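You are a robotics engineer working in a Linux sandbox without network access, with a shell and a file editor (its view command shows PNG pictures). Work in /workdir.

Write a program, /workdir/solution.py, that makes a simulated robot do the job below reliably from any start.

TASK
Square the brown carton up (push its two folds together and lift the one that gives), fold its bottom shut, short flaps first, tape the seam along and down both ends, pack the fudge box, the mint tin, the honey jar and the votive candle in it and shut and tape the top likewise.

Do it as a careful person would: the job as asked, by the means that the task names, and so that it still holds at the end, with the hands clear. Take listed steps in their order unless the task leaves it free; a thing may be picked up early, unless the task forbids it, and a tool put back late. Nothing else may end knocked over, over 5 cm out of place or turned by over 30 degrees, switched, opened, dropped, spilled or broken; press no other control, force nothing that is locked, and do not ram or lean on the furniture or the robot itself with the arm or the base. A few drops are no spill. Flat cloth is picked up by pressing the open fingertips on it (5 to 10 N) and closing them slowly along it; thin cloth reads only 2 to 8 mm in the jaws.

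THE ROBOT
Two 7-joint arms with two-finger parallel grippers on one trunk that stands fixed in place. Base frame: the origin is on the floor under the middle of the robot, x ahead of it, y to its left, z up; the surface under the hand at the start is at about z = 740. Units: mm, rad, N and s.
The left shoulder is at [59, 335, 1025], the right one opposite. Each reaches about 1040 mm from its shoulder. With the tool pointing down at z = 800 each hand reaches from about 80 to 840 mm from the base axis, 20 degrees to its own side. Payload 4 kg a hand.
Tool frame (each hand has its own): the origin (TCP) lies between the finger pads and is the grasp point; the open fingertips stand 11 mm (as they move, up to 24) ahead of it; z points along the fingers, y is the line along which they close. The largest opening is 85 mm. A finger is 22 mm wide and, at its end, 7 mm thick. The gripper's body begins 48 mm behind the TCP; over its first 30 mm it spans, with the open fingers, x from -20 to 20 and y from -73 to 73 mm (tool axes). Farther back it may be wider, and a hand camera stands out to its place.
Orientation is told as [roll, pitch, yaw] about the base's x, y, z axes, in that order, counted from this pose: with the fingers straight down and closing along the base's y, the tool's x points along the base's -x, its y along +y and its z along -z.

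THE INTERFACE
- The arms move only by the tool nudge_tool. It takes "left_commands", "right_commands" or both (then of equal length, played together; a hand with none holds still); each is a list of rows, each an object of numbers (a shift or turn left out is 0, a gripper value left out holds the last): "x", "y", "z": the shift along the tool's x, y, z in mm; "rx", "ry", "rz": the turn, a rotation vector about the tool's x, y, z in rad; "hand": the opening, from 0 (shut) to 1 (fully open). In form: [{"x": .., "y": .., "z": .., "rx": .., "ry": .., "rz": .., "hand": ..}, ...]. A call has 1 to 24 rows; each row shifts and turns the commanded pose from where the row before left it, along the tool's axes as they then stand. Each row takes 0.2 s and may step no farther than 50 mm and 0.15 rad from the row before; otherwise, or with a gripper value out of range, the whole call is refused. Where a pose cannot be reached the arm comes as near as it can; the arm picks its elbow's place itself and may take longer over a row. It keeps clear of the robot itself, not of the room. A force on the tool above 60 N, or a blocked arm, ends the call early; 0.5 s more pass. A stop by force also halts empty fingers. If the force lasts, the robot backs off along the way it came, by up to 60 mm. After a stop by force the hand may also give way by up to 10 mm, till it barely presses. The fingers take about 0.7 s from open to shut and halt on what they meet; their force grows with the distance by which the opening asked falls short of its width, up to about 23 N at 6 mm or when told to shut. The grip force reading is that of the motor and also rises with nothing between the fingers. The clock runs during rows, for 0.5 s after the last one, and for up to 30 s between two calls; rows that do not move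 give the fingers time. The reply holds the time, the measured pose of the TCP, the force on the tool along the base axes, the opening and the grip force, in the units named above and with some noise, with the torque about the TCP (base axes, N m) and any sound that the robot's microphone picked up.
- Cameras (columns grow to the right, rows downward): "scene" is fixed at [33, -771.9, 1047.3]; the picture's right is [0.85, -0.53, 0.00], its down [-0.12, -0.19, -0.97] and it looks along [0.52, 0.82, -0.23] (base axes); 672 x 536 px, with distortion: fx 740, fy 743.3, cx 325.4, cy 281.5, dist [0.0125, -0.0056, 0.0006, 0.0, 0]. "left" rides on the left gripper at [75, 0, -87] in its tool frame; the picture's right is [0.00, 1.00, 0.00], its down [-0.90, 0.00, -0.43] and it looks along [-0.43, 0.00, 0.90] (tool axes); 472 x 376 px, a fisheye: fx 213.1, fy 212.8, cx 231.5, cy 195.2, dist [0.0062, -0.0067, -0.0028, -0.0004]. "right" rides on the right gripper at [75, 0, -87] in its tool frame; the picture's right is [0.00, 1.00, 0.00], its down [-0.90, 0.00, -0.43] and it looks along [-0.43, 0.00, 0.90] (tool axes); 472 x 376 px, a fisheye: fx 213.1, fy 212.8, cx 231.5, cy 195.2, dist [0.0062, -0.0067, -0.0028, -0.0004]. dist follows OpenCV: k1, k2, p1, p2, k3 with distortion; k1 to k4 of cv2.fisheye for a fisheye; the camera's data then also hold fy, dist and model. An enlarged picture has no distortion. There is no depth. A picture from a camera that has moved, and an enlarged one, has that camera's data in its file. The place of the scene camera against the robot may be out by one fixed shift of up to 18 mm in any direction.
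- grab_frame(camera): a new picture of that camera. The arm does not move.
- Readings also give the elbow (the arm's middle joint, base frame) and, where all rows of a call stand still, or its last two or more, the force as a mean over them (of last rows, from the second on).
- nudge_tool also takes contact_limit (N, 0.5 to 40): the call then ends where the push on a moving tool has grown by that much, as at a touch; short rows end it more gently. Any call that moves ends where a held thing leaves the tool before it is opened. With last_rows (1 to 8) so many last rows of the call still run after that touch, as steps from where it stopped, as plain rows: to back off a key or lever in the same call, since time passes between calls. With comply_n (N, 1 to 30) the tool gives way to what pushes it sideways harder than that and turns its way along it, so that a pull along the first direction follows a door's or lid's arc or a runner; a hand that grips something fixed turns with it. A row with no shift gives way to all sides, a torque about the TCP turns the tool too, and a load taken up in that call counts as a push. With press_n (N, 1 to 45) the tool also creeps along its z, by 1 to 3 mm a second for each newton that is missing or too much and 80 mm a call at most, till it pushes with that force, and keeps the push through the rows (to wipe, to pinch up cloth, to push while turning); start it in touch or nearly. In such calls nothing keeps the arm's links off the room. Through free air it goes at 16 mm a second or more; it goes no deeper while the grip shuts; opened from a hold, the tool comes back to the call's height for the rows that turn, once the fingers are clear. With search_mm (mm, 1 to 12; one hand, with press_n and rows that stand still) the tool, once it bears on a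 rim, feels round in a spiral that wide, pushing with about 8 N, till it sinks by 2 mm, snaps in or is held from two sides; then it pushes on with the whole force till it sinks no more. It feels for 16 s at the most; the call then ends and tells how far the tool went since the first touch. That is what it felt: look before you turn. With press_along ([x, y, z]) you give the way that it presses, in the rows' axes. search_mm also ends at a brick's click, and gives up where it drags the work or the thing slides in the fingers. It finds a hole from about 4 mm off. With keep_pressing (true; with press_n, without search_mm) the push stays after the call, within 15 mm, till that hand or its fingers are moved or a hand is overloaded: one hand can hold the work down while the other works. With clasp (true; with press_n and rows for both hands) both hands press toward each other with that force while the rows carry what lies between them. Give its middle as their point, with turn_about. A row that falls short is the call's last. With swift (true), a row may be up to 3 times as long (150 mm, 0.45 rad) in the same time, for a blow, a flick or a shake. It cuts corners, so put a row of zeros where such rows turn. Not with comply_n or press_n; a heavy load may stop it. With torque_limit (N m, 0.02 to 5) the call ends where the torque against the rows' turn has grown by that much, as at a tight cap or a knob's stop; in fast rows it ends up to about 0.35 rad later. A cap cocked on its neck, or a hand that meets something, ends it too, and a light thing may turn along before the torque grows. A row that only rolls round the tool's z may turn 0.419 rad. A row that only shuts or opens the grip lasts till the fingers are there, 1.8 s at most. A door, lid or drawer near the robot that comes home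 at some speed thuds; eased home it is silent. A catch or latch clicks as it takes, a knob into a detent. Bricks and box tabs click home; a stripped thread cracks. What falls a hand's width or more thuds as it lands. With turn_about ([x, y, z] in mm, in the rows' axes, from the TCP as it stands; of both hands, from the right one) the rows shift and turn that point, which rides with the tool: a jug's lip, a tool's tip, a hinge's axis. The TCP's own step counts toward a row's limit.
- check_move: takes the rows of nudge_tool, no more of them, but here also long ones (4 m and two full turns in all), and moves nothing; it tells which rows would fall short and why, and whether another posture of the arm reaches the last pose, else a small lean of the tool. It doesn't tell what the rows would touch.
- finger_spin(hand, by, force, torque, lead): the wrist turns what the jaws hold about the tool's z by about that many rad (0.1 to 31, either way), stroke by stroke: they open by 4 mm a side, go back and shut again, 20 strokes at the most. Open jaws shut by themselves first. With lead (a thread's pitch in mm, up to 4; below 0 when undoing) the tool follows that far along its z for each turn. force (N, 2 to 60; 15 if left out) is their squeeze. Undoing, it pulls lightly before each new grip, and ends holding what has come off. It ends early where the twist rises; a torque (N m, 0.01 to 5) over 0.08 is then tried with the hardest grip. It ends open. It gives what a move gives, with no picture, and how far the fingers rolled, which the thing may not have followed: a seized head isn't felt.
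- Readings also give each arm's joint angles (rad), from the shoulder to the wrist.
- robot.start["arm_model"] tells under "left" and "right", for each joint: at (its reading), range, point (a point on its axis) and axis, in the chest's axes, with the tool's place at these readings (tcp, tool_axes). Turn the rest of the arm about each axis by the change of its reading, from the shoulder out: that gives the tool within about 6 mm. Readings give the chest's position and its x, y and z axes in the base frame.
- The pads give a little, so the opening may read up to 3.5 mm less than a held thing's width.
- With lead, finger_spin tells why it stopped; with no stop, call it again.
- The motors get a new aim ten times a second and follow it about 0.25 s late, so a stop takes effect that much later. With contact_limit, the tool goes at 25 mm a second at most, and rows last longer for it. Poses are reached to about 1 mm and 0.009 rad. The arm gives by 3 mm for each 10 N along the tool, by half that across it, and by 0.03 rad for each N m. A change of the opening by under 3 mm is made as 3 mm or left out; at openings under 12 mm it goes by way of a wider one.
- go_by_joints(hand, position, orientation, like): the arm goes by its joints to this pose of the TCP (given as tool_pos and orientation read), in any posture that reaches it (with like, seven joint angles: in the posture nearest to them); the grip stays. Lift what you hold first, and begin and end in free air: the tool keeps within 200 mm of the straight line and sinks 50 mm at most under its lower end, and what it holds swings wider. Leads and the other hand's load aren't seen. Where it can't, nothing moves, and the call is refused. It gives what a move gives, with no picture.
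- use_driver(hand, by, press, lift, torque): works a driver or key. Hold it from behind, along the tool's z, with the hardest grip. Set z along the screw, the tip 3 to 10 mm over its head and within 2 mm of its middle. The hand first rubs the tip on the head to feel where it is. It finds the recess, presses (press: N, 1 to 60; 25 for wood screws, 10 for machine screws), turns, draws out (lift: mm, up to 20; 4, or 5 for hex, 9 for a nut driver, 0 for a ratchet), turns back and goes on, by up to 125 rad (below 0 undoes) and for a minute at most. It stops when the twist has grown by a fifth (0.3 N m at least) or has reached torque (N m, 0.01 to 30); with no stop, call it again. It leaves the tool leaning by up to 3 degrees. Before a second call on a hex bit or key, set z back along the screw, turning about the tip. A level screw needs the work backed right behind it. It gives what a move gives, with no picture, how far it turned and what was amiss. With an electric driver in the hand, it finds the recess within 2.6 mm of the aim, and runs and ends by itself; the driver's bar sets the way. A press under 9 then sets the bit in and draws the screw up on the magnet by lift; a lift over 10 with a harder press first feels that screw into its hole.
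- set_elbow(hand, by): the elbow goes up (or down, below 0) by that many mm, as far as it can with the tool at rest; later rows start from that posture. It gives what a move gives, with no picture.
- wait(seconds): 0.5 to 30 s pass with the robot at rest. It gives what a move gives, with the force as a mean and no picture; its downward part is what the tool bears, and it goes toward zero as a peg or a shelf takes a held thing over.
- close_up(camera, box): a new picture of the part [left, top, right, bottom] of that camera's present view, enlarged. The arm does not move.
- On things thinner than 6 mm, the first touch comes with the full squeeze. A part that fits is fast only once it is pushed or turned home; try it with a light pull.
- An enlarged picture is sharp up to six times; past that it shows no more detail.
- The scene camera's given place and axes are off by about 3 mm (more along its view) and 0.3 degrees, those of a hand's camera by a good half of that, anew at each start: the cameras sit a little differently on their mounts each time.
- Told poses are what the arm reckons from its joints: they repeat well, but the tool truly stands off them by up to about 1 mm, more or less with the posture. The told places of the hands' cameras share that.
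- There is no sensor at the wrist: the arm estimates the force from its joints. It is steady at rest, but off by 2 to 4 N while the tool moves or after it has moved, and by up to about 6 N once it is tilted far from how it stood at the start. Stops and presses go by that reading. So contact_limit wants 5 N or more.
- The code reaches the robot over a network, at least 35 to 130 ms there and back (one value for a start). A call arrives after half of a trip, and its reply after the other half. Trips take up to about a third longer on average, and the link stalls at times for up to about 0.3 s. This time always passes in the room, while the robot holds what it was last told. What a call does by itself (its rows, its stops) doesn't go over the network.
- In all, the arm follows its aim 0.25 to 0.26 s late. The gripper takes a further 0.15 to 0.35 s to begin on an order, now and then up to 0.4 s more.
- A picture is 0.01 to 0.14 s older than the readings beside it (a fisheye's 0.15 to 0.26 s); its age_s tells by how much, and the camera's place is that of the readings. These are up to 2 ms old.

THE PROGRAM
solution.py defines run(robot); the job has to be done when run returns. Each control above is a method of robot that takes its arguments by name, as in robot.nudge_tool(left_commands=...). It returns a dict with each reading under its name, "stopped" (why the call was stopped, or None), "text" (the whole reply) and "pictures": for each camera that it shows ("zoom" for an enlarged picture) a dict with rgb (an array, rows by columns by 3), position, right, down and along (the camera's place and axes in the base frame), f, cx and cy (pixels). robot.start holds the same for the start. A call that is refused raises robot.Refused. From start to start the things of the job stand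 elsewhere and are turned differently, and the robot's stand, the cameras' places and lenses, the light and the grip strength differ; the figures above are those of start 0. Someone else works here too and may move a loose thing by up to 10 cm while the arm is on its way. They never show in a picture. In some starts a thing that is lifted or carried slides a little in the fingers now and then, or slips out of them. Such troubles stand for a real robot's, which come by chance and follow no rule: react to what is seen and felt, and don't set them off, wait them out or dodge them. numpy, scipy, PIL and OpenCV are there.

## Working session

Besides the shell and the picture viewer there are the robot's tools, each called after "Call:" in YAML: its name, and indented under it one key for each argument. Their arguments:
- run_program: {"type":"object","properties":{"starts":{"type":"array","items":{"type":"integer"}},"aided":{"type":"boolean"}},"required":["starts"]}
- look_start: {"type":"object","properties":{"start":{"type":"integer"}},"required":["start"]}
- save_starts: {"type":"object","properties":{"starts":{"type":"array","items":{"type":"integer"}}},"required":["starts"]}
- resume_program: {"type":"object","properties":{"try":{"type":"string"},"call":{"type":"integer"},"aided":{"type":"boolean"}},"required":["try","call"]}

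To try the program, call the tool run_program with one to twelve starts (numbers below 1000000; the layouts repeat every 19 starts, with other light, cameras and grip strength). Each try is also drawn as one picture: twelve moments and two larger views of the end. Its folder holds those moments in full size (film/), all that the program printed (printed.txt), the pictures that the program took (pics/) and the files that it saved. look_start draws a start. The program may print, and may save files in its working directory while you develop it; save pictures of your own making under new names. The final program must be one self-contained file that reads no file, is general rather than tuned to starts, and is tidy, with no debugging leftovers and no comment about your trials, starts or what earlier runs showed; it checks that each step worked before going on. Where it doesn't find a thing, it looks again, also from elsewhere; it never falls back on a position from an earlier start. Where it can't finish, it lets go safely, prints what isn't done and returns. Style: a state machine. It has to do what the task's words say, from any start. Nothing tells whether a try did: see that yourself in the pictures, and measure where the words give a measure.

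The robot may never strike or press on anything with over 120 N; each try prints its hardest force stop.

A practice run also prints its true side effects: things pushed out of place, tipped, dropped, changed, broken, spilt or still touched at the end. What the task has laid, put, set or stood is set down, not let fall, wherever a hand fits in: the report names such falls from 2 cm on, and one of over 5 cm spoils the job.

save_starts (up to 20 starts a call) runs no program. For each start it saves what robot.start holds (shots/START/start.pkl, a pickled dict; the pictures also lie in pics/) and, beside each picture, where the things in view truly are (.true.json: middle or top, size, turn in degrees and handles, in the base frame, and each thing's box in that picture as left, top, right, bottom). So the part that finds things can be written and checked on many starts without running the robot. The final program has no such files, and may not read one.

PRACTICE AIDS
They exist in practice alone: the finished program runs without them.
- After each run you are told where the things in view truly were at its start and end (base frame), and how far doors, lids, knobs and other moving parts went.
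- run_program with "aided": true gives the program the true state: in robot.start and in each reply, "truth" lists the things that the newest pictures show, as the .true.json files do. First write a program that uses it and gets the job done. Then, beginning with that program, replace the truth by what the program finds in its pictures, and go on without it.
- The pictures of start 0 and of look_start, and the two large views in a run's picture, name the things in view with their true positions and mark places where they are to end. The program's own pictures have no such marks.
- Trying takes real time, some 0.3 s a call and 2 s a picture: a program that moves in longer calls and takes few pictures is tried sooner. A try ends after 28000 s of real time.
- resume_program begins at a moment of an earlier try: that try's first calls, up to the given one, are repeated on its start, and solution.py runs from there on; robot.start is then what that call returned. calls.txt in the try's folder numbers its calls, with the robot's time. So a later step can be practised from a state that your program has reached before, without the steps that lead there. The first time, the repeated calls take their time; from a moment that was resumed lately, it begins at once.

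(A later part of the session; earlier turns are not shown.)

```bash
cd /workdir; cat src/b_vision.py; cat dev/b.py
```

```text
# ---------------------------------------------------------------- vision

def colour_ratios(rgb):
    logs = np.log(cv2.GaussianBlur(np.asarray(rgb, np.float32) + 2, (0, 0), 0.7))
    return np.dstack([logs[..., 0] - logs[..., 1], logs[..., 1] - logs[..., 2], logs[..., 1]])


class View:
    """A picture of a hand's fisheye camera, without what the hand and its load hide.

    Its colours are taken against a reference, the table's colour in that camera.
    """

    def __init__(self, picture, reference, position, axes, opening, loaded=False):
        self.picture = picture
        self.eye = np.array(picture["position"], float)
        self.axes = np.column_stack([picture["right"], picture["down"], picture["along"]])
        self.ratios = colour_ratios(picture["rgb"])
        rows, columns = np.indices(self.ratios.shape[:2])
        seen = (np.hypot(columns - picture["cx"], rows - picture["cy"]) < 1.07 * picture["f"])
        seen = seen.astype(np.uint8)
        half, end = opening / 2, finger_length(opening)
        for s in (1, -1):
            for points in (slab((-13, 13), (s * (half - 2), s * (half + 11)), (end + 2, end - 40)),
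                           np.vstack([slab((-16, 18), (s * (half - 2), s * (half + 26)), (end - 36,)),
                                      slab((-22, 22), (0, s * 80), (-70,))])):
                self.hide(seen, position + points @ axes.T)
        self.hide(seen, position + slab((-22, 22), (-45, 45), (-45, -80)) @ axes.T)
        if loaded:
            self.hide(seen, position + slab((-50, 50), (-half - 3, half + 3), (-15, 35)) @ axes.T)
        self.layers = {"rgb": np.asarray(picture["rgb"], np.float32), "seen": seen.astype(np.float32)}
        self.reference = self.table_colour() if reference is None else reference
        self.ratios -= self.reference
        self.layers["yellow"] = self.ratios[..., 1].copy()

    def table_colour(self):
        """The colour of the table top, which is greener than most of what lies on it."""
        grid = level_grid((450, -100), 200, 550, TABLE, 10)
        colours = colour_ratios(self.sample("rgb", grid))[self.sample("seen", grid) > 0.99]
        if len(colours) < 500:
            raise Setback("the table is not in view")
        tint = np.median(colours[colours[:, 0] < np.median(colours[:, 0]), :2], axis=0)
        alike = np.linalg.norm(self.ratios[..., :2] - tint, axis=-1) < 0.1
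        return np.median(self.ratios[alike & (self.layers["seen"] > 0)], axis=0)

    def hide(self, seen, points):
        cv2.fillConvexPoly(seen, cv2.convexHull(np.round(self.project(points)).astype(np.int32)), 0)

    def project(self, points):
        p, (k1, k2, k3, k4) = self.picture, self.picture["dist"][:4]
        local = (points - self.eye) @ self.axes
        radius = np.hypot(local[..., 0], local[..., 1]) + 1e-9
        angle = np.minimum(np.arctan2(radius, local[..., 2]), 1.5)
        a2 = angle * angle
        scale = angle * (1 + a2 * (k1 + a2 * (k2 + a2 * (k3 + a2 * k4)))) / radius
        return np.stack([p["cx"] + p["f"] * local[..., 0] * scale,
                         p["cy"] + p["fy"] * local[..., 1] * scale], axis=-1)

    def pixel_size(self, points):
        return np.linalg.norm(points - self.eye, axis=1) / self.picture["f"]

    def layer(self, colour):
        """How much each pixel is of that colour, from 0 to 1."""
        if colour.startswith("not "):
            return 1 - self.layer(colour[4:])
        if colour not in self.layers:
            start, end, radius, (darkest, brightest) = COLOURS[colour]
            offset, stretch = self.ratios[..., :2] - start, np.subtract(end, start)
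            share = np.clip(offset @ stretch / (stretch @ stretch), 0, 1)
            distance = np.linalg.norm(offset - share[..., None] * stretch, axis=-1)
            light = np.minimum(self.ratios[..., 2] - darkest, brightest - self.ratios[..., 2])
            like = np.minimum(0.5 + 1.5 * (1 - distance / radius), 0.5 + 2.5 * light)
            self.layers[colour] = np.clip(like, 0, 1).astype(np.float32)
        return self.layers[colour]

    def sample(self, colour, points):
        """The layer at a two-dimensional array of points."""
        pixels = self.project(points).astype(np.float32)
        return cv2.remap(self.layer(colour), pixels[..., 0], pixels[..., 1], cv2.INTER_LINEAR)

    def share(self, colour, points):
        """How much of what is seen of the points has that colour."""
        seen = self.sample("seen", points[None])
        return float((self.sample(colour, points[None]) * seen).sum() / max(seen.sum(), 0.5 * len(points)))


def level_grid(centre, half_x, half_y, z, step):
    xs, ys = (np.arange(-(half // step), half // step + 1) * step for half in (half_x, half_y))
    return vec(centre[0], centre[1], z) + xs[:, None, None] * X + ys[None, :, None] * Y


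def outline_bands(half_n, half_t, inner, gap, outer):
    """A pattern: bands inside and outside a rectangle, or a circle where half_t is None."""
    def bands(n, t):
        depth = np.hypot(n, t) - half_n if half_t is None else np.maximum(abs(n) - half_n, abs(t) - half_t)
        return (depth < 0) & (depth > -inner), (depth > gap) & (depth < gap + outer)
    return bands, math.hypot(half_n, half_t or 0) + 1.5 * (gap + outer)


def search(views, pattern, colours, z, near, reach, yaws=(0,), step=3.0, known=None):
    """Where at height z, off the known things, the pattern's two areas best show the two colours.

    Gives the score, the place and the view.
    """
    bands, size = pattern
    grid = level_grid(near, reach + size, reach + size, z, step)
    allowed = np.abs(grid[..., :2] - near[:2]).max(axis=-1) <= reach
    if known:
        allowed[allowed] = known.distance(grid[allowed]) > 12
    window = level_grid((0, 0), size, size, 0, step)
    seen = [view.sample("seen", grid) for view in views]
    maps = [[view.sample(colour, grid) * mask for colour in colours] for view, mask in zip(views, seen)]
    best = (0.0, None, None)
    for yaw in yaws:
        kernels = [(band / band.sum()).astype(np.float32)
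                   for band in bands(window @ heading(yaw), window @ heading(yaw + 90))]
        for view, mask, layers in zip(views, seen, maps):
            score = allowed.astype(np.float32)
            for kernel, layer in zip(kernels, layers):
                score *= cv2.filter2D(layer, -1, kernel) / (0.15 + 0.85 * np.maximum(
                    cv2.filter2D(mask, -1, kernel), 0.5))
            cell = np.unravel_index(score.argmax(), score.shape)
            if score[cell] > best[0]:
                best = (float(score[cell]), Place(*grid[cell][:2], yaw), view)
    return best


def silhouette(view, parts, spacing=3.0):
    """For each part, its uncovered outline: corner pairs, shares between them and normals."""
    cones = []
    for points, _ in parts:
        rays = points - view.eye
        local = rays @ frame(rays.mean(axis=0), view.axes[:, 0])
        first = cv2.convexHull((1000 * local[:, :2] / local[:, 2:]).astype(np.float32),
                               returnPoints=False).ravel()
        second = np.roll(first, -1)
        normals = unit(np.cross(rays[first], rays[second]))
        cones.append((first, second, normals * -np.sign(normals @ rays.mean(axis=0))[:, None]))
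    outlines = []
    for (points, _), (first, second, normals) in zip(parts, cones):
        lengths = np.linalg.norm(points[second] - points[first], axis=1)
        ends = np.cumsum(lengths)
        along = np.arange(spacing / 2, ends[-1], spacing)
        edge = np.searchsorted(ends, along)
        share = (1 - (ends[edge] - along) / lengths[edge])[:, None]
        beyond = points[first[edge]] * (1 - share) + points[second[edge]] * share + 4 * normals[edge]
        bare = np.all([((beyond - view.eye) @ cone[2].T).max(axis=1) > 0 for cone in cones], axis=0)
        outlines.append((first[edge][bare], second[edge][bare], share[bare], normals[edge][bare]))
    return outlines


def edge_offsets(view, colour, points, normals, reach):
    """How far along each normal the colour ends, how clearly, and whether that is in view."""
    step = view.pixel_size(points).mean() / 2
    count, width = int(reach / step) + 3, 6
    offsets = np.arange(-count - width, count + width + 1) * step
    lines = points[:, None] + normals[:, None] * offsets[None, :, None]
    kernel = np.r_[np.ones(width), 0, -np.ones(width)][None].astype(np.float32) / width
    seen = cv2.erode(view.sample("seen", lines), np.ones((1, 2 * width + 1), np.uint8)) > 0.99
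    drop = cv2.filter2D(view.sample(colour, lines), -1, kernel) * seen
    peak = (drop * (1 - 0.3 * np.abs(offsets) / offsets[-1]))[:, width:-width].argmax(axis=1) + width
    rows, window = np.arange(len(peak)), np.arange(-4, width + 1)
    blend = view.sample("rgb", lines)[rows[:, None], peak[:, None] + window]
    blend = blend - blend[:, -1:]
    inside = (blend * blend[:, :1]).sum(axis=2) / ((blend[:, :1] ** 2).sum(axis=2) + 1e-6)
    edge = offsets[peak] + (window[0] - 0.5 + np.clip(inside, 0, 1).sum(axis=1)) * step
    return edge, drop[rows, peak], seen[:, count + width]


Fit = namedtuple("Fit", "values support doubt")
SWELL = 0.5
WIDE_REACHES = (25, 18, 12, 8, 5, 4, 3)


def fit(views, shape, values, spread, reaches=(14, 10, 6, 4, 3)):
    """Move a shape's outline onto the edges in the views; spread is how far the values may be off.

    Blur makes an outline swell or shrink all round, which is one more unknown. The support is
    the share of the visible outline that found its edge; the doubt tells for each value how
    loosely the edges fix it.
    """
    start = np.array(values, float)
    values, prior = start.copy(), np.diag(1 / np.array([*spread, SWELL]) ** 2)
    for reach in reaches:
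        parts = shape(*values)
        nudged = [shape(*(values + 0.1 * row)) for row in np.eye(len(values))]
        slopes, errors, found = [np.empty((0, len(prior)))], [[]], [np.empty(0, bool)]
        for view in views:
            for k, (first, second, share, normals) in enumerate(silhouette(view, parts)):
                if not (len(first) and parts[k][1]):
                    continue
                points, *moved = (p[k][0][first] * (1 - share) + p[k][0][second] * share
                                  for p in (parts, *nudged))
                error, height, seen = edge_offsets(view, parts[k][1], points, normals, reach)
                columns = [((m - points) * normals).sum(axis=1) / 0.1 for m in moved]
                slopes.append(np.column_stack([*columns, view.pixel_size(points)])[seen])
                errors.append(error[seen])
                found.append(height[seen] > 0.35)
        slopes, errors, found = np.vstack(slopes), np.hstack(errors), np.hstack(found)
        if found.sum() < 12:
            return Fit(values, 0.0, np.array(spread, float))
        change = np.zeros(len(prior))
        for scale in (reach, reach / 2, reach / 3):
            weight = found / (1 + ((errors - slopes @ change) / scale) ** 2) / 4
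            information = slopes.T @ (slopes * weight[:, None]) + prior
            change = np.linalg.solve(information, slopes.T @ (weight * errors) + prior @ [*(start - values), 0])
        values = values + change[:-1]
    support = float(np.mean(found & (np.abs(errors - slopes @ change) < 3)))
    return Fit(values, support, np.sqrt(np.diag(np.linalg.inv(information)))[:-1])


def settle(views, shape, place, extra=(), least=0.5):
    """The fit of a thing on the table from a rough place on, or None if it does not hold."""
    result = fit(views, shape, (*place.values, *extra), (30, 30, 15, *[20] * len(extra)))
    return result if result.support >= least and result.doubt[:2].max() < 2.5 else None


def find_carton(views, form, near, reach):
    """The fit of the carton in that form, at the place expected or within reach of it."""
    result = settle(views, form.shape, near, form.extra, least=0.7)
    if result:
        return result
    score, place, view = search(views, outline_bands(*form.half_sizes, 10, 2, 10), ("card", "not card"),
                                form.level, near.foot, reach, range(-88, 90, 4), 4.0)
    return settle([view], form.shape, place, form.extra) if score > 0.25 else None


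def carton_place(result):
    return Place(*result.values[:2], wrap(result.values[2], 180))


def colours_of(good):
    return [good.name, UNDERSIDES[good.name]] if good.name in UNDERSIDES else [good.name]


def find_good(views, good, near, reach, known=None):
    """The good's place. Once the other things are known, it is also looked for upside down."""
    half = good.width / 2
    sizes, yaws = ((good.length / 2, half), range(-90, 90, 10)) if good.length else ((half, None), (0,))
    for colour in colours_of(good) if known else [good.name]:
        score, place, view = search(views, outline_bands(*sizes, 60, 5, 12), (colour, "table"),
                                    TABLE + good.height, near.foot, reach, yaws, known=known)
        result = score > 0.25 and settle([view], good_shape(good), place, least=0.4)
        if result:
            return Place(*result.values)
    return None


def gun_likeness(view, place, rest):
    """How well the colours on top of the handle and of the roll agree with a gun that rests so."""
    roll = np.vstack([drum(GUN_ROLL, 45, -24, 24), drum(GUN_ROLL, 54, -12, 12)])
    roll = place.world(rested(roll[(roll[:, 1] > 24) | (roll[:, 2] > 0)], rest))
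    roll = roll[roll[:, 2] > roll[:, 2].max() - 22]
    handle = place.world(rested(slab(range(-145, -50, 5), (-21, -13), (-4, 4)), rest))
    return view.share("handle", handle) * (1 - view.share("handle", roll)) * min(1, 5 * view.share("tape", roll))


def place_by_handle(views, near):
    """The exact place of the gun that lies flat near that place, or None."""
    result = fit(views, handle_shape, near.values, (30, 30, 15), WIDE_REACHES)
    return Place(*result.values) if result.support > 0.6 else None


def find_gun(views, near, reach):
    """The gun's place and the way it rests, both None if its handle is not found."""
    score, handle, view = search(views, outline_bands(55, 9, 9, 12, 12), ("handle", "not handle"),
                                 TABLE + 38, near.foot, reach, range(-90, 90, 6), 4.0)
    best, found = 0.2, (None, None)
    if score < 0.4:
        return found
    for rest, yaw in product(GUN_RESTS, (handle.yaw, handle.yaw + 180)):
        middle = Place(handle.x, handle.y, yaw).world(-rested(vec(-92, -17, 0), rest))
        result = fit([view], gun_shape(rest), (*middle[:2], yaw), (30, 30, 15), WIDE_REACHES)
        place = Place(*result.values[:2], wrap(result.values[2]))
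        score = result.support * gun_likeness(view, place, rest)
        if score > best:
            best, found = score, (place, rest)
    return (place_by_handle([view], found[0]) or found[0], "flat") if found[1] == "flat" else found


def find_leaflet(views, near, reach):
    """The middle of the leaflet's white lower edge."""
    def bands(n, t):
        return ((n > 0) & (n < 10) & (abs(t) < 205),
                (n > -16) & (n < -4) & (abs(t) < 205) | (n > 0) & (n < 25) & (abs(abs(t) - 245) < 20))
    score, place, _ = search(views, (bands, 280), ("paper", "not paper"), TABLE, near.foot, reach,
                             range(-30, 31, 2), 4.0)
    return place if score > 0.3 else None


def slot_side(views, flat):
    """1 if the slot between the upper flaps is nearer to the left fold, else -1."""
    def darkness(side):
        points = flat.world(slab(np.r_[-115:-60:4, 60:115:4], side * np.arange(28, 44), (TABLE + FLAT_THICKNESS,)))
        return sum(view.share("not card", points) for view in views)
    return 1 if darkness(1) >= darkness(-1) else -1


def colour_inside(view, good, carton):
    """The greatest share of the good's colour in a patch of its size over the carton's floor."""
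    grid = carton.world(slab(range(-60, 61, 2), range(-96, 97, 2), (TABLE + BOARD + good.height,)))
    grid = grid.reshape(61, -1, 3)
    return max(cv2.blur(view.sample(colour, grid) * view.sample("seen", grid), (15, 15)).max()
               for colour in colours_of(good))


def lies_inside(view, good, carton):
    return colour_inside(view, good, carton) > 0.25


def taped_share(view, carton, alongs, heights):
    """At how many of these places the seam's middle is yellower than the card to both sides."""
    def yellow(ns):
        points = carton.world(slab(ns, alongs, heights)).reshape(len(ns), -1, 3)
        return view.sample("yellow", points).mean(axis=0)
    card = np.minimum(yellow((-50, -45, -40)), yellow((40, 45, 50)))
    return float(np.mean(np.minimum(yellow((-12, -8, -4)), yellow((4, 8, 12))) > card + 0.17))

import sys,base64,glob
# b.py [stop=state:end] [from=run:start:call] [final]
o=dict(a.split('=') if '=' in a else (a,1) for a in sys.argv[1:])
src=''.join(open(f).read() for f in sorted(glob.glob('/workdir/src/*.py')))
if 'final' not in o:
    blob,call=None,0
    if 'from' in o:
        r,k,c=o['from'].split(':'); call=int(c); f=glob.glob('/workdir/runs/%03d_start%s/ck_%03d_*.pkl'%(int(r),k,call))[-1]; print('resume',f.split('/')[-2:],call)
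        blob=base64.b64encode(open(f,'rb').read()).decode()
    src+='\nBLOB=%r\nCALL=%d\nSTOP=%r\nDRAW=True\nTRUTH=True\n'%(blob,call,o.get('stop'))+open('/workdir/dev/dbg.py').read()
    if 'x' in o: src+=open('/workdir/dev/'+o['x']).read()
open('/workdir/solution.py','w').write(src); compile(src,'solution.py','exec')
```

```bash
cd /workdir; python3 dev/b.py; wc -l solution.py; tail -5 solution.py; cat dev/dbg.py | head -80
```

```text
1983 solution.py

_rp=Job.pick
def _pick(self,good):
    h,y=self.choose_grasp(good); log('   ROOM',good.name,h,'%.0f %.1f'%(y,self.room_to_pick(good,self.all_but(good),y)),np.array(self.goods[good.name].values)); return _rp(self,good)
Job.pick=_pick

# ======== development harness (not part of the solution)
import pickle, base64, traceback
np.set_printoptions(precision=1, suppress=True, linewidth=200)
_F=[]
def log(*a):
    if not _F: _F.append(open('log.txt','w'))
    print(*a,file=_F[0],flush=True)
class _Spy:
    def __init__(s,r): s.r=r; s.start=r.start; s.Refused=r.Refused; s.n=CALL; s.last=r.start; s.job=None; s.P={}; s.K=set()
    def __getattr__(s,name):
        def f(**kw):
            s.n+=1; r=getattr(s.r,name)(**kw); s.last=r
            if name=='check_move': pass
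            elif name!='grab_frame': s.line(name,r,kw)
            else: s.seen(r,kw['camera'])
            return r
        return f
    def things(s,r):
        t=r.get('truth') or []; t=t['things'] if isinstance(t,dict) else t
        return {x['name'].replace('brown carton ','').replace(' flap',''):x for x in t}
    def carton(s,T):
        c=T.get('brown carton')
        if not c: return ''
        out=''
        if 'left wall' in T and 'right wall' in T:
            m=(np.array(T['left wall']['centre'])+T['right wall']['centre'])/2; out='C(%.0f %.0f %.0f)'%tuple(m)
        out+=' y%d t%d '%(c['yaw']+90,c['tilt'])
        e=s.job.end[0]
        return out+' '.join('%s=%d'%(''.join(w[0] for w in n.split()),x['now']) for n,x in sorted(T.items()) if 'now' in x and (n=='right wall' or n.split()[1][0]==e and abs(x['now'])>=1))
    def line(s,name,r,kw):
        fr=[f for f in traceback.extract_stack() if f.name in vars(Job) and f.name not in('run','step')]
        H=s.job.hands; out=''
        for n,x in s.things(r).items():
            if n in('fudge box','mint tin','honey jar','votive candle','green tape gun','leaflet'):
                c=np.array(x['centre'],float); o=s.P.get(n); held=[h for h in HANDS if H.load[h] and H.load[h] in n]
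                if held:
                    p,R=np.array(r[held[0]+'_tool_pos']),Rotation.from_euler('xyz',r[held[0]+'_orientation']).as_matrix()@np.diag([-1.,1,-1]); c=R.T@(c-p); key=n+' held'; o=s.P.get(key); s.P.pop(n,None)
                    if o is None or norm(c-o)>3: log('    HELD',n,c,'tilt',x.get('tilt')); s.P[key]=c
                else:
                    s.P.pop(n+' held',None)
                    if o is None and c[2]<800 and n in s.K or o is not None and norm(c-o)>3: log('    MOVED' if o is not None else '    LAID',n,o,c,'yaw',x.get('yaw'),'tilt',x.get('tilt'))
                    if o is None or norm(c-o)>3: s.P[n]=c
                    s.K.add(n)
        for h in HANDS:
            if h+'_commands' in kw or kw.get('hand')==h:
                out+=' %s F[%.0f %.0f %.0f] e[%.0f %.0f %.0f] g%.0f q[%s] E[%.0f %.0f %.0f]'%(h[0].upper(),*(np.array(r[h+'_ft_force'])-H.zero[h]),*(np.array(r[h+'_tool_pos'])-H.aim[h][0]),r[h+'_width'],' '.join('%.1f'%v for v in r[h+'_joint angles']),*r[h+'_elbow'])
        txt=[l for l in r['text'].split('\n') if not l.startswith(('time_s','left_','right_','chest','left joints','right joints','stops so far'))]
        if out or txt: log(' #%d t%.0f %s:%d'%(s.n,r['time_s'],fr[-1].name if fr else '',fr[-1].lineno if fr else 0),out,s.carton(s.things(r)) if TRUTH else '',*['\n    TXT '+t[:300] for t in txt])
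    def seen(s,r,cam): s.T=s.things(r); log(' #%d pic %s'%(s.n,cam),s.carton(s.T))
_fit=fit
def fit(views,shape,values,*a,**k):
    r=_fit(views,shape,values,*a,**k); nm=shape.__qualname__.split('.')[0]
    log('   fit',nm,r.values,'s%.2f'%r.support,'d',r.doubt)
    if DRAW:
        for v in views:
            im=(v.picture['rgb']*(0.6+0.4*v.layers['seen'][...,None])).astype(np.uint8); im=cv2.resize(im,None,fx=1.5,fy=1.5); ps=shape(*r.values)
            for (pts,_),(i,j,sh,n) in zip(ps,silhouette(v,ps)):
                for u,w in v.project(pts[i]*(1-sh)+pts[j]*sh): cv2.circle(im,(int((u+.5)*1.5),int((w+.5)*1.5)),0,(255,0,255),1)
            _N[0]+=1; cv2.imwrite('fit_%03d_%s.jpg'%(_N[0],nm),im[...,::-1])
    return r
_N=[0]
_look=Hands.look
def _lk(self,*hs):
    V=_look(self,*hs)
    for h,v in zip(hs,V): pickle.dump((dict(v.picture),self.table[h],*self.pose(h),self.opening(h),{x:self.pose(x) for x in HANDS},getattr(self.robot,'T',None)),open('v_%03d_%s.pkl'%(self.robot.n,h),'wb'))
    return V
Hands.look=_lk
def run(robot):
    spy=_Spy(robot); job=spy.job=Job(spy)
    first=[None]
    if BLOB:
        d=pickle.loads(base64.b64decode(BLOB)); first[0]=d.pop('_state'); h=d.pop('_hands')
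        dec=lambda v:Place(*v[1]) if isinstance(v,tuple) and v and isinstance(v[0],str) and v[0]=='P' else {k:dec(x) for k,x in v.items()} if isinstance(v,dict) else v
        job.__dict__.update(dec(d)); job.gun_hold=Hold(*job.gun_hold); first[0]='spot_gun' if first[0]=='tape' else first[0]; job.hands.table=h['table']; job.hands.load=h['load']
    def wrap_state(state):
        step=getattr(job,state)
        def st():
            if first[0]:
                nxt,first[0]=first[0],None; return nxt
```

Call:
run_program:
  starts: [155,157,158,159,160,161,162,163,164,165,166,184]

```text
start 155: the program ran to its end; ended at 705 s after 369 calls; force stops 0; side effects: none; picture: runs/088_start155/film.png
truly, at the start (base frame, mm): brown carton middle [392.0, -99.0, 742.0], turned -86.0 degrees; fudge box middle [490.0, 198.0, 755.0], turned 110.0 degrees; brown carton inside top [348.0, -103.0, 818.0], turned -86.0 degrees; mint tin middle [384.0, 156.0, 752.0], turned -149.0 degrees; honey jar middle [376.0, 245.0, 761.0], turned 41.0 degrees; votive candle middle [620.0, 64.0, 759.0], turned -145.0 degrees; brown carton back top flap middle [492.0, -242.0, 751.0], turned to 0.0 degrees (shut 90.0, open 0.0); brown carton back wall middle [403.0, -249.0, 751.0], turned to 178.0 degrees (shut 90.0, open 0.0); brown carton back bottom flap middle [315.0, -256.0, 751.0], turned to 0.0 degrees (shut 90.0, open 0.0); brown carton front top flap middle [481.0, -93.0, 742.0], turned to 0.0 degrees (shut 90.0, open 0.0); brown carton left top flap middle [474.0, -58.0, 748.0], turned to 0.0 degrees (shut 90.0, open 0.0); brown carton left wall middle [389.0, -64.0, 748.0], turned to 2.0 degrees (shut 90.0, open 0.0); brown carton front bottom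 flap middle [303.0, -106.0, 742.0], turned to 0.0 degrees (shut 90.0, open 0.0); green tape gun middle [556.0, -506.0, 769.0], turned 3.0 degrees; brown carton left bottom flap middle [305.0, -71.0, 748.0], turned to 0.0 degrees (shut 90.0, open 0.0); leaflet middle [817.0, -114.0, 873.0], turned -91.0 degrees
truly, at the end (base frame, mm): brown carton middle [527.0, -194.0, 792.0], turned -90.0 degrees; green tape gun middle [562.0, -506.0, 769.0], turned 2.0 degrees; brown carton right top flap middle [450.0, -271.0, 839.0], turned to 90.8 degrees (shut 90.0, open 0.0); brown carton left top flap middle [452.0, -124.0, 838.0], turned to 91.9 degrees (shut 90.0, open 0.0); brown carton right wall middle [451.0, -310.0, 792.0], turned to 87.4 degrees (shut 90.0, open 0.0); brown carton left wall middle [450.0, -86.0, 792.0], turned to 87.4 degrees (shut 90.0, open 0.0); brown carton back top flap middle [412.0, -201.0, 843.0], turned to 90.2 degrees (shut 90.0, open 0.0); brown carton front top flap middle [489.0, -194.0, 843.0], turned to 90.3 degrees (shut 90.0, open 0.0)
truly, parts that move: brown carton back top flap turns from 90 (shut) to 0 (open) degrees: 0 at the start, 0 to 90.3 on the way, 90.2 at the end; brown carton back wall turns from 90 (shut) to 0 (open) degrees: 178 at the start, 45 to 178 on the way, 92.6 at the end; brown carton back bottom flap turns from 90 (shut) to 0 (open) degrees: 0 at the start, 0 to 90.4 on the way, 90 at the end; brown carton front top flap turns from 90 (shut) to 0 (open) degrees: 0 at the start, -0.5 to 90.4 on the way, 90.3 at the end; brown carton left top flap turns from 90 (shut) to 0 (open) degrees: 0 at the start, 0 to 152.8 on the way, 91.9 at the end; brown carton left wall turns from 90 (shut) to 0 (open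) degrees: 2 at the start, 2 to 135 on the way, 87.4 at the end; brown carton front bottom flap turns from 90 (shut) to 0 (open) degrees: 0 at the start, 0 to 90.4 on the way, 90 at the end; brown carton left bottom flap turns from 90 (shut) to 0 (open) degrees: 0 at the start, 0 to 151.6 on the way, 89.7 at the end
The carton is packed and taped.

start 157: the program ran to its end; ended at 700 s after 368 calls; force stops 0; side effects: none; picture: runs/088_start157/film.png
truly, at the start (base frame, mm): brown carton middle [417.0, -267.0, 742.0], turned -86.0 degrees; fudge box middle [464.0, -42.0, 755.0], turned 66.0 degrees; brown carton inside top [372.0, -270.0, 818.0], turned -86.0 degrees; mint tin middle [452.0, 122.0, 752.0], turned -136.0 degrees; honey jar middle [294.0, -90.0, 761.0], turned 102.0 degrees; votive candle middle [295.0, 16.0, 759.0], turned 15.0 degrees; green tape gun middle [454.0, -636.0, 769.0], turned 5.0 degrees; brown carton right top flap middle [514.0, -446.0, 744.0], turned to -0.0 degrees (shut 90.0, open 0.0); brown carton right wall middle [430.0, -452.0, 744.0], turned to 2.0 degrees (shut 90.0, open 0.0); brown carton back top flap middle [516.0, -411.0, 751.0], turned to 0.0 degrees (shut 90.0, open 0.0); brown carton back wall middle [427.0, -417.0, 751.0], turned to 178.0 degrees (shut 90.0, open 0.0); brown carton right bottom flap middle [345.0, -458.0, 744.0], turned to -0.0 degrees (shut 90.0, open 0.0); brown carton back bottom flap middle [339.0, -423.0, 751.0], turned to 0.0 degrees (shut 90.0, open 0.0); brown carton left wall middle [414.0, -232.0, 748.0], turned to 2.0 degrees (shut 90.0, open 0.0); brown carton left bottom flap middle [329.0, -238.0, 748.0], turned to 0.0 degrees (shut 90.0, open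 0.0); brown carton left top flap middle [499.0, -226.0, 748.0], turned to 0.0 degrees (shut 90.0, open 0.0)
truly, at the end (base frame, mm): brown carton middle [535.0, -246.0, 792.0], turned -90.0 degrees; green tape gun middle [461.0, -639.0, 769.0], turned 4.0 degrees; brown carton right top flap middle [456.0, -323.0, 839.0], turned to 90.3 degrees (shut 90.0, open 0.0); brown carton left top flap middle [459.0, -176.0, 838.0], turned to 91.3 degrees (shut 90.0, open 0.0); brown carton right wall middle [458.0, -361.0, 792.0], turned to 87.4 degrees (shut 90.0, open 0.0); brown carton left wall middle [457.0, -138.0, 792.0], turned to 87.4 degrees (shut 90.0, open 0.0); brown carton back top flap middle [419.0, -253.0, 843.0], turned to 90.2 degrees (shut 90.0, open 0.0); brown carton front top flap middle [496.0, -246.0, 843.0], turned to 90.3 degrees (shut 90.0, open 0.0); brown carton back wall middle [381.0, -253.0, 792.0], turned to 92.6 degrees (shut 90.0, open 0.0)
truly, parts that move: brown carton right top flap turns from 90 (shut) to 0 (open) degrees: -0 at the start, -0 to 150.1 on the way, 90.3 at the end; brown carton right wall turns from 90 (shut) to 0 (open) degrees: 2 at the start, 2 to 135 on the way, 87.4 at the end; brown carton back top flap turns from 90 (shut) to 0 (open) degrees: 0 at the start, -0.1 to 90.3 on the way, 90.2 at the end; brown carton back wall turns from 90 (shut) to 0 (open) degrees: 178 at the start, 45 to 178 on the way, 92.6 at the end; brown carton right bottom flap turns from 90 (shut) to 0 (open) degrees: -0 at the start, -0 to 152.5 on the way, 89.7 at the end; brown carton back bottom flap turns from 90 (shut) to 0 (open) degrees: 0 at the start, 0 to 90.4 on the way, 90 at the end; brown carton left wall turns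 from 90 (shut) to 0 (open) degrees: 2 at the start, 2 to 135 on the way, 87.4 at the end; brown carton left bottom flap turns from 90 (shut) to 0 (open) degrees: 0 at the start, 0 to 152.7 on the way, 89.7 at the end
The carton is packed and taped.

start 158: the program ran to its end; ended at 751 s after 396 calls; force stops 0; side effects: none; picture: runs/088_start158/film.png
truly, at the start (base frame, mm): brown carton middle [435.0, -125.0, 742.0], turned -90.0 degrees; fudge box middle [465.0, 105.0, 755.0], turned -112.0 degrees; brown carton inside top [390.0, -125.0, 818.0], turned -90.0 degrees; mint tin middle [608.0, -8.0, 752.0], turned -43.0 degrees; honey jar middle [637.0, 164.0, 761.0], turned -59.0 degrees; votive candle middle [367.0, 227.0, 759.0], turned -26.0 degrees; brown carton back top flap middle [524.0, -275.0, 751.0], turned to 0.0 degrees (shut 90.0, open 0.0); brown carton back wall middle [435.0, -275.0, 751.0], turned to 178.0 degrees (shut 90.0, open 0.0); brown carton right top flap middle [520.0, -310.0, 744.0], turned to -0.0 degrees (shut 90.0, open 0.0); brown carton right wall middle [435.0, -310.0, 744.0], turned to 2.0 degrees (shut 90.0, open 0.0); brown carton back bottom flap middle [346.0, -275.0, 751.0], turned to 0.0 degrees (shut 90.0, open 0.0); brown carton front top flap middle [524.0, -125.0, 742.0], turned to 0.0 degrees (shut 90.0, open 0.0); brown carton right bottom flap middle [350.0, -310.0, 744.0], turned to -0.0 degrees (shut 90.0, open 0.0); brown carton left top flap middle [520.0, -90.0, 748.0], turned to 0.0 degrees (shut 90.0, open 0.0); brown carton left wall middle [435.0, -90.0, 748.0], turned to 2.0 degrees (shut 90.0, open 0.0); brown carton front bottom flap middle [346.0, -125.0, 742.0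], turned to 0.0 degrees (shut 90.0, open 0.0)
truly, at the end (base frame, mm): brown carton middle [530.0, -195.0, 792.0], turned -89.0 degrees; green tape gun middle [448.0, -543.0, 769.0], turned 10.0 degrees; brown carton right top flap middle [453.0, -274.0, 839.0], turned to 90.7 degrees (shut 90.0, open 0.0); brown carton left top flap middle [454.0, -126.0, 838.0], turned to 91.6 degrees (shut 90.0, open 0.0); brown carton right wall middle [455.0, -312.0, 792.0], turned to 87.4 degrees (shut 90.0, open 0.0); brown carton left wall middle [452.0, -88.0, 792.0], turned to 87.4 degrees (shut 90.0, open 0.0); brown carton back top flap middle [415.0, -204.0, 843.0], turned to 90.2 degrees (shut 90.0, open 0.0); brown carton front top flap middle [492.0, -196.0, 843.0], turned to 90.3 degrees (shut 90.0, open 0.0); brown carton back wall middle [377.0, -204.0, 792.0], turned to 92.6 degrees (shut 90.0, open 0.0)
truly, parts that move: brown carton back top flap turns from 90 (shut) to 0 (open) degrees: 0 at the start, 0 to 90.4 on the way, 90.2 at the end; brown carton back wall turns from 90 (shut) to 0 (open) degrees: 178 at the start, 45 to 178 on the way, 92.6 at the end; brown carton right top flap turns from 90 (shut) to 0 (open) degrees: -0 at the start, -0 to 150.7 on the way, 90.7 at the end; brown carton right wall turns from 90 (shut) to 0 (open) degrees: 2 at the start, 2 to 135 on the way, 87.4 at the end; brown carton back bottom flap turns from 90 (shut) to 0 (open) degrees: 0 at the start, 0 to 90.3 on the way, 90 at the end; brown carton front top flap turns from 90 (shut) to 0 (open) degrees: 0 at the start, -0.5 to 90.4 on the way, 90.3 at the end; brown carton right bottom flap turns from 90 (shut) to 0 (open) degrees: -0 at the start, -0 to 151.7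 on the way, 89.7 at the end; brown carton left top flap turns from 90 (shut) to 0 (open) degrees: 0 at the start, 0 to 152.4 on the way, 91.6 at the end
pack (top): the honey jar slipped out of the left hand
pack (top): the honey jar has been moved
The carton is packed and taped.

start 159: the program ran to its end; ended at 750 s after 377 calls; force stops 0; side effects: none; picture: runs/088_start159/film.png
truly, at the start (base frame, mm): brown carton middle [502.0, -146.0, 742.0], turned -113.0 degrees; fudge box middle [540.0, 170.0, 755.0], turned 110.0 degrees; brown carton inside top [461.0, -129.0, 818.0], turned -113.0 degrees; mint tin middle [455.0, 71.0, 752.0], turned -73.0 degrees; honey jar middle [565.0, 45.0, 761.0], turned 3.0 degrees; votive candle middle [656.0, 103.0, 759.0], turned 38.0 degrees; brown carton back wall middle [444.0, -284.0, 751.0], turned to 178.0 degrees (shut 90.0, open 0.0); brown carton back top flap middle [525.0, -319.0, 751.0], turned to 0.0 degrees (shut 90.0, open 0.0); brown carton back bottom flap middle [362.0, -249.0, 751.0], turned to 0.0 degrees (shut 90.0, open 0.0); brown carton right bottom flap middle [352.0, -283.0, 744.0], turned to -0.0 degrees (shut 90.0, open 0.0); brown carton front top flap middle [584.0, -181.0, 742.0], turned to 0.0 degrees (shut 90.0, open 0.0); brown carton left wall middle [516.0, -114.0, 748.0], turned to 2.0 degrees (shut 90.0, open 0.0); brown carton front bottom flap middle [421.0, -111.0, 742.0], turned to 0.0 degrees (shut 90.0, open 0.0); brown carton left top flap middle [594.0, -147.0, 748.0], turned to 0.0 degrees (shut 90.0, open 0.0); brown carton left bottom flap middle [438.0, -81.0, 748.0], turned to 0.0 degrees (shut 90.0, open 0.0)
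truly, at the end (base frame, mm): brown carton middle [528.0, -192.0, 792.0], turned -89.0 degrees; brown carton right top flap middle [452.0, -271.0, 839.0], turned to 90.6 degrees (shut 90.0, open 0.0); brown carton left top flap middle [451.0, -124.0, 837.0], turned to 92.6 degrees (shut 90.0, open 0.0); brown carton right wall middle [454.0, -309.0, 792.0], turned to 87.5 degrees (shut 90.0, open 0.0); brown carton left wall middle [449.0, -86.0, 792.0], turned to 87.5 degrees (shut 90.0, open 0.0); green tape gun middle [564.0, -681.0, 769.0], turned 28.0 degrees; brown carton back top flap middle [413.0, -201.0, 843.0], turned to 90.2 degrees (shut 90.0, open 0.0); brown carton front top flap middle [490.0, -193.0, 843.0], turned to 90.4 degrees (shut 90.0, open 0.0); brown carton back wall middle [375.0, -202.0, 792.0], turned to 92.5 degrees (shut 90.0, open 0.0)
truly, parts that move: brown carton back wall turns from 90 (shut) to 0 (open) degrees: 178 at the start, 45 to 178 on the way, 92.5 at the end; brown carton back top flap turns from 90 (shut) to 0 (open) degrees: 0 at the start, 0 to 90.4 on the way, 90.2 at the end; brown carton back bottom flap turns from 90 (shut) to 0 (open) degrees: 0 at the start, 0 to 90.4 on the way, 90 at the end; brown carton right bottom flap turns from 90 (shut) to 0 (open) degrees: -0 at the start, -0 to 152.9 on the way, 89.7 at the end; brown carton front top flap turns from 90 (shut) to 0 (open) degrees: 0 at the start, 0 to 90.4 on the way, 90.4 at the end; brown carton left wall turns from 90 (shut) to 0 (open) degrees: 2 at the start, 2 to 135 on the way, 87.5 at the end; brown carton front bottom flap turns from 90 (shut) to 0 (open) degrees: 0 at the start, 0 to 90.3 on the way, 90 at the end; brown carton left top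 flap turns from 90 (shut) to 0 (open) degrees: 0 at the start, 0 to 153.8 on the way, 92.6 at the end
The carton is packed and taped.

start 160: the program ran to its end; ended at 737 s after 377 calls; force stops 0; side effects: none; picture: runs/088_start160/film.png
truly, at the start (base frame, mm): brown carton middle [385.0, -75.0, 742.0], turned -90.0 degrees; fudge box middle [570.0, 153.0, 755.0], turned -160.0 degrees; brown carton inside top [340.0, -75.0, 818.0], turned -90.0 degrees; mint tin middle [381.0, 174.0, 752.0], turned -168.0 degrees; honey jar middle [494.0, 275.0, 761.0], turned 158.0 degrees; votive candle middle [243.0, 197.0, 759.0], turned -108.0 degrees; brown carton left top flap middle [470.0, -40.0, 748.0], turned to 0.0 degrees (shut 90.0, open 0.0); brown carton front top flap middle [474.0, -75.0, 742.0], turned to 0.0 degrees (shut 90.0, open 0.0); brown carton left wall middle [385.0, -40.0, 748.0], turned to 2.0 degrees (shut 90.0, open 0.0); brown carton back top flap middle [474.0, -225.0, 751.0], turned to 0.0 degrees (shut 90.0, open 0.0); brown carton back wall middle [385.0, -225.0, 751.0], turned to 178.0 degrees (shut 90.0, open 0.0); brown carton left bottom flap middle [300.0, -40.0, 748.0], turned to 0.0 degrees (shut 90.0, open 0.0); brown carton front bottom flap middle [296.0, -75.0, 742.0], turned to 0.0 degrees (shut 90.0, open 0.0); brown carton back bottom flap middle [296.0, -225.0, 751.0], turned to 0.0 degrees (shut 90.0, open 0.0); leaflet middle [729.0, -150.0, 873.0], turned -90.0 degrees
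truly, at the end (base frame, mm): brown carton middle [524.0, -194.0, 792.0], turned -90.0 degrees; green tape gun middle [392.0, -495.0, 769.0], turned 10.0 degrees; brown carton right top flap middle [446.0, -272.0, 839.0], turned to 90.5 degrees (shut 90.0, open 0.0); brown carton left top flap middle [448.0, -124.0, 838.0], turned to 92.1 degrees (shut 90.0, open 0.0); brown carton right wall middle [448.0, -310.0, 792.0], turned to 87.4 degrees (shut 90.0, open 0.0); brown carton left wall middle [446.0, -86.0, 792.0], turned to 87.4 degrees (shut 90.0, open 0.0); brown carton back top flap middle [409.0, -201.0, 843.0], turned to 90.2 degrees (shut 90.0, open 0.0); brown carton front top flap middle [486.0, -194.0, 843.0], turned to 90.4 degrees (shut 90.0, open 0.0); brown carton back wall middle [371.0, -202.0, 792.0], turned to 92.6 degrees (shut 90.0, open 0.0)
truly, parts that move: brown carton left top flap turns from 90 (shut) to 0 (open) degrees: 0 at the start, 0 to 153 on the way, 92.1 at the end; brown carton front top flap turns from 90 (shut) to 0 (open) degrees: 0 at the start, -0.3 to 90.4 on the way, 90.4 at the end; brown carton left wall turns from 90 (shut) to 0 (open) degrees: 2 at the start, 2 to 135 on the way, 87.4 at the end; brown carton back top flap turns from 90 (shut) to 0 (open) degrees: 0 at the start, -0.1 to 90.4 on the way, 90.2 at the end; brown carton back wall turns from 90 (shut) to 0 (open) degrees: 178 at the start, 45 to 178 on the way, 92.6 at the end; brown carton left bottom flap turns from 90 (shut) to 0 (open) degrees: 0 at the start, 0 to 151.5 on the way, 89.7 at the end; brown carton front bottom flap turns from 90 (shut) to 0 (open) degrees: 0 at the start, 0 to 90.3 on the way, 90 at the end; brown carton back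 bottom flap turns from 90 (shut) to 0 (open) degrees: 0 at the start, 0 to 90.4 on the way, 90 at the end
The carton is packed and taped.

start 161: the program ran to its end; ended at 722 s after 371 calls; force stops 0; side effects: none; picture: runs/088_start161/film.png
truly, at the start (base frame, mm): brown carton middle [566.0, 84.0, 742.0], turned -95.0 degrees; fudge box middle [519.0, 400.0, 755.0], turned -129.0 degrees; brown carton inside top [522.0, 87.0, 818.0], turned -95.0 degrees; mint tin middle [371.0, 146.0, 752.0], turned 138.0 degrees; honey jar middle [661.0, 245.0, 761.0], turned 72.0 degrees; votive candle middle [583.0, 252.0, 759.0], turned 179.0 degrees; brown carton back bottom flap middle [465.0, -58.0, 751.0], turned to 0.0 degrees (shut 90.0, open 0.0); brown carton right bottom flap middle [466.0, -94.0, 744.0], turned to -0.0 degrees (shut 90.0, open 0.0); brown carton back wall middle [554.0, -66.0, 751.0], turned to 178.0 degrees (shut 90.0, open 0.0); brown carton front bottom flap middle [478.0, 91.0, 742.0], turned to 0.0 degrees (shut 90.0, open 0.0); brown carton back top flap middle [642.0, -73.0, 751.0], turned to 0.0 degrees (shut 90.0, open 0.0); brown carton left bottom flap middle [484.0, 126.0, 748.0], turned to 0.0 degrees (shut 90.0, open 0.0); brown carton left wall middle [569.0, 119.0, 748.0], turned to 2.0 degrees (shut 90.0, open 0.0); brown carton front top flap middle [655.0, 76.0, 742.0], turned to 0.0 degrees (shut 90.0, open 0.0); brown carton left top flap middle [654.0, 112.0, 748.0], turned to 0.0 degrees (shut 90.0, open 0.0); leaflet middle [809.0, -126.0, 873.0], turned -90.0 degrees
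truly, at the end (base frame, mm): brown carton middle [501.0, -163.0, 792.0], turned -88.0 degrees; brown carton left top flap middle [423.0, -96.0, 839.0], turned to 90.6 degrees (shut 90.0, open 0.0); brown carton right top flap middle [425.0, -243.0, 839.0], turned to 90.8 degrees (shut 90.0, open 0.0); green tape gun middle [530.0, -407.0, 769.0], turned 23.0 degrees; brown carton left wall middle [420.0, -58.0, 792.0], turned to 87.5 degrees (shut 90.0, open 0.0); brown carton right wall middle [428.0, -281.0, 792.0], turned to 87.5 degrees (shut 90.0, open 0.0); brown carton back top flap middle [386.0, -174.0, 843.0], turned to 90.2 degrees (shut 90.0, open 0.0); brown carton front top flap middle [463.0, -165.0, 843.0], turned to 90.3 degrees (shut 90.0, open 0.0)
truly, parts that move: brown carton back bottom flap turns from 90 (shut) to 0 (open) degrees: 0 at the start, 0 to 90.4 on the way, 90 at the end; brown carton right bottom flap turns from 90 (shut) to 0 (open) degrees: -0 at the start, -0 to 152.4 on the way, 89.7 at the end; brown carton back wall turns from 90 (shut) to 0 (open) degrees: 178 at the start, 45 to 178 on the way, 92.5 at the end; brown carton front bottom flap turns from 90 (shut) to 0 (open) degrees: 0 at the start, 0 to 90.4 on the way, 90 at the end; brown carton back top flap turns from 90 (shut) to 0 (open) degrees: 0 at the start, 0 to 90.4 on the way, 90.2 at the end; brown carton left bottom flap turns from 90 (shut) to 0 (open) degrees: 0 at the start, 0 to 152.4 on the way, 89.7 at the end; brown carton left wall turns from 90 (shut) to 0 (open) degrees: 2 at the start, 2 to 135 on the way, 87.5 at the end; brown carton front top flap turns from 90 (shut) to 0 (open) degrees: 0 at the start, -0.1 to 90.3 on the way, 90.3 at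 the end
The carton is packed and taped.

start 162: the program ran to its end; ended at 750 s after 381 calls; force stops 0; side effects: none; picture: runs/088_start162/film.png
truly, at the start (base frame, mm): brown carton middle [494.0, -64.0, 742.0], turned -96.0 degrees; fudge box middle [671.0, 163.0, 755.0], turned -94.0 degrees; brown carton inside top [450.0, -59.0, 818.0], turned -96.0 degrees; mint tin middle [508.0, 191.0, 752.0], turned 98.0 degrees; honey jar middle [660.0, 296.0, 761.0], turned 48.0 degrees; votive candle middle [502.0, 307.0, 759.0], turned 74.0 degrees; brown carton back wall middle [478.0, -213.0, 751.0], turned to 178.0 degrees (shut 90.0, open 0.0); brown carton back top flap middle [566.0, -222.0, 751.0], turned to 0.0 degrees (shut 90.0, open 0.0); brown carton front top flap middle [582.0, -73.0, 742.0], turned to 0.0 degrees (shut 90.0, open 0.0); brown carton left wall middle [498.0, -29.0, 748.0], turned to 2.0 degrees (shut 90.0, open 0.0); brown carton left top flap middle [582.0, -38.0, 748.0], turned to 0.0 degrees (shut 90.0, open 0.0); brown carton back bottom flap middle [390.0, -204.0, 751.0], turned to 0.0 degrees (shut 90.0, open 0.0); brown carton front bottom flap middle [406.0, -55.0, 742.0], turned to 0.0 degrees (shut 90.0, open 0.0); brown carton left bottom flap middle [413.0, -20.0, 748.0], turned to 0.0 degrees (shut 90.0, open 0.0); brown carton right bottom flap middle [390.0, -239.0, 744.0], turned to -0.0 degrees (shut 90.0, open 0.0); green tape gun middle [573.0, -411.0, 769.0], turned -6.0 degrees
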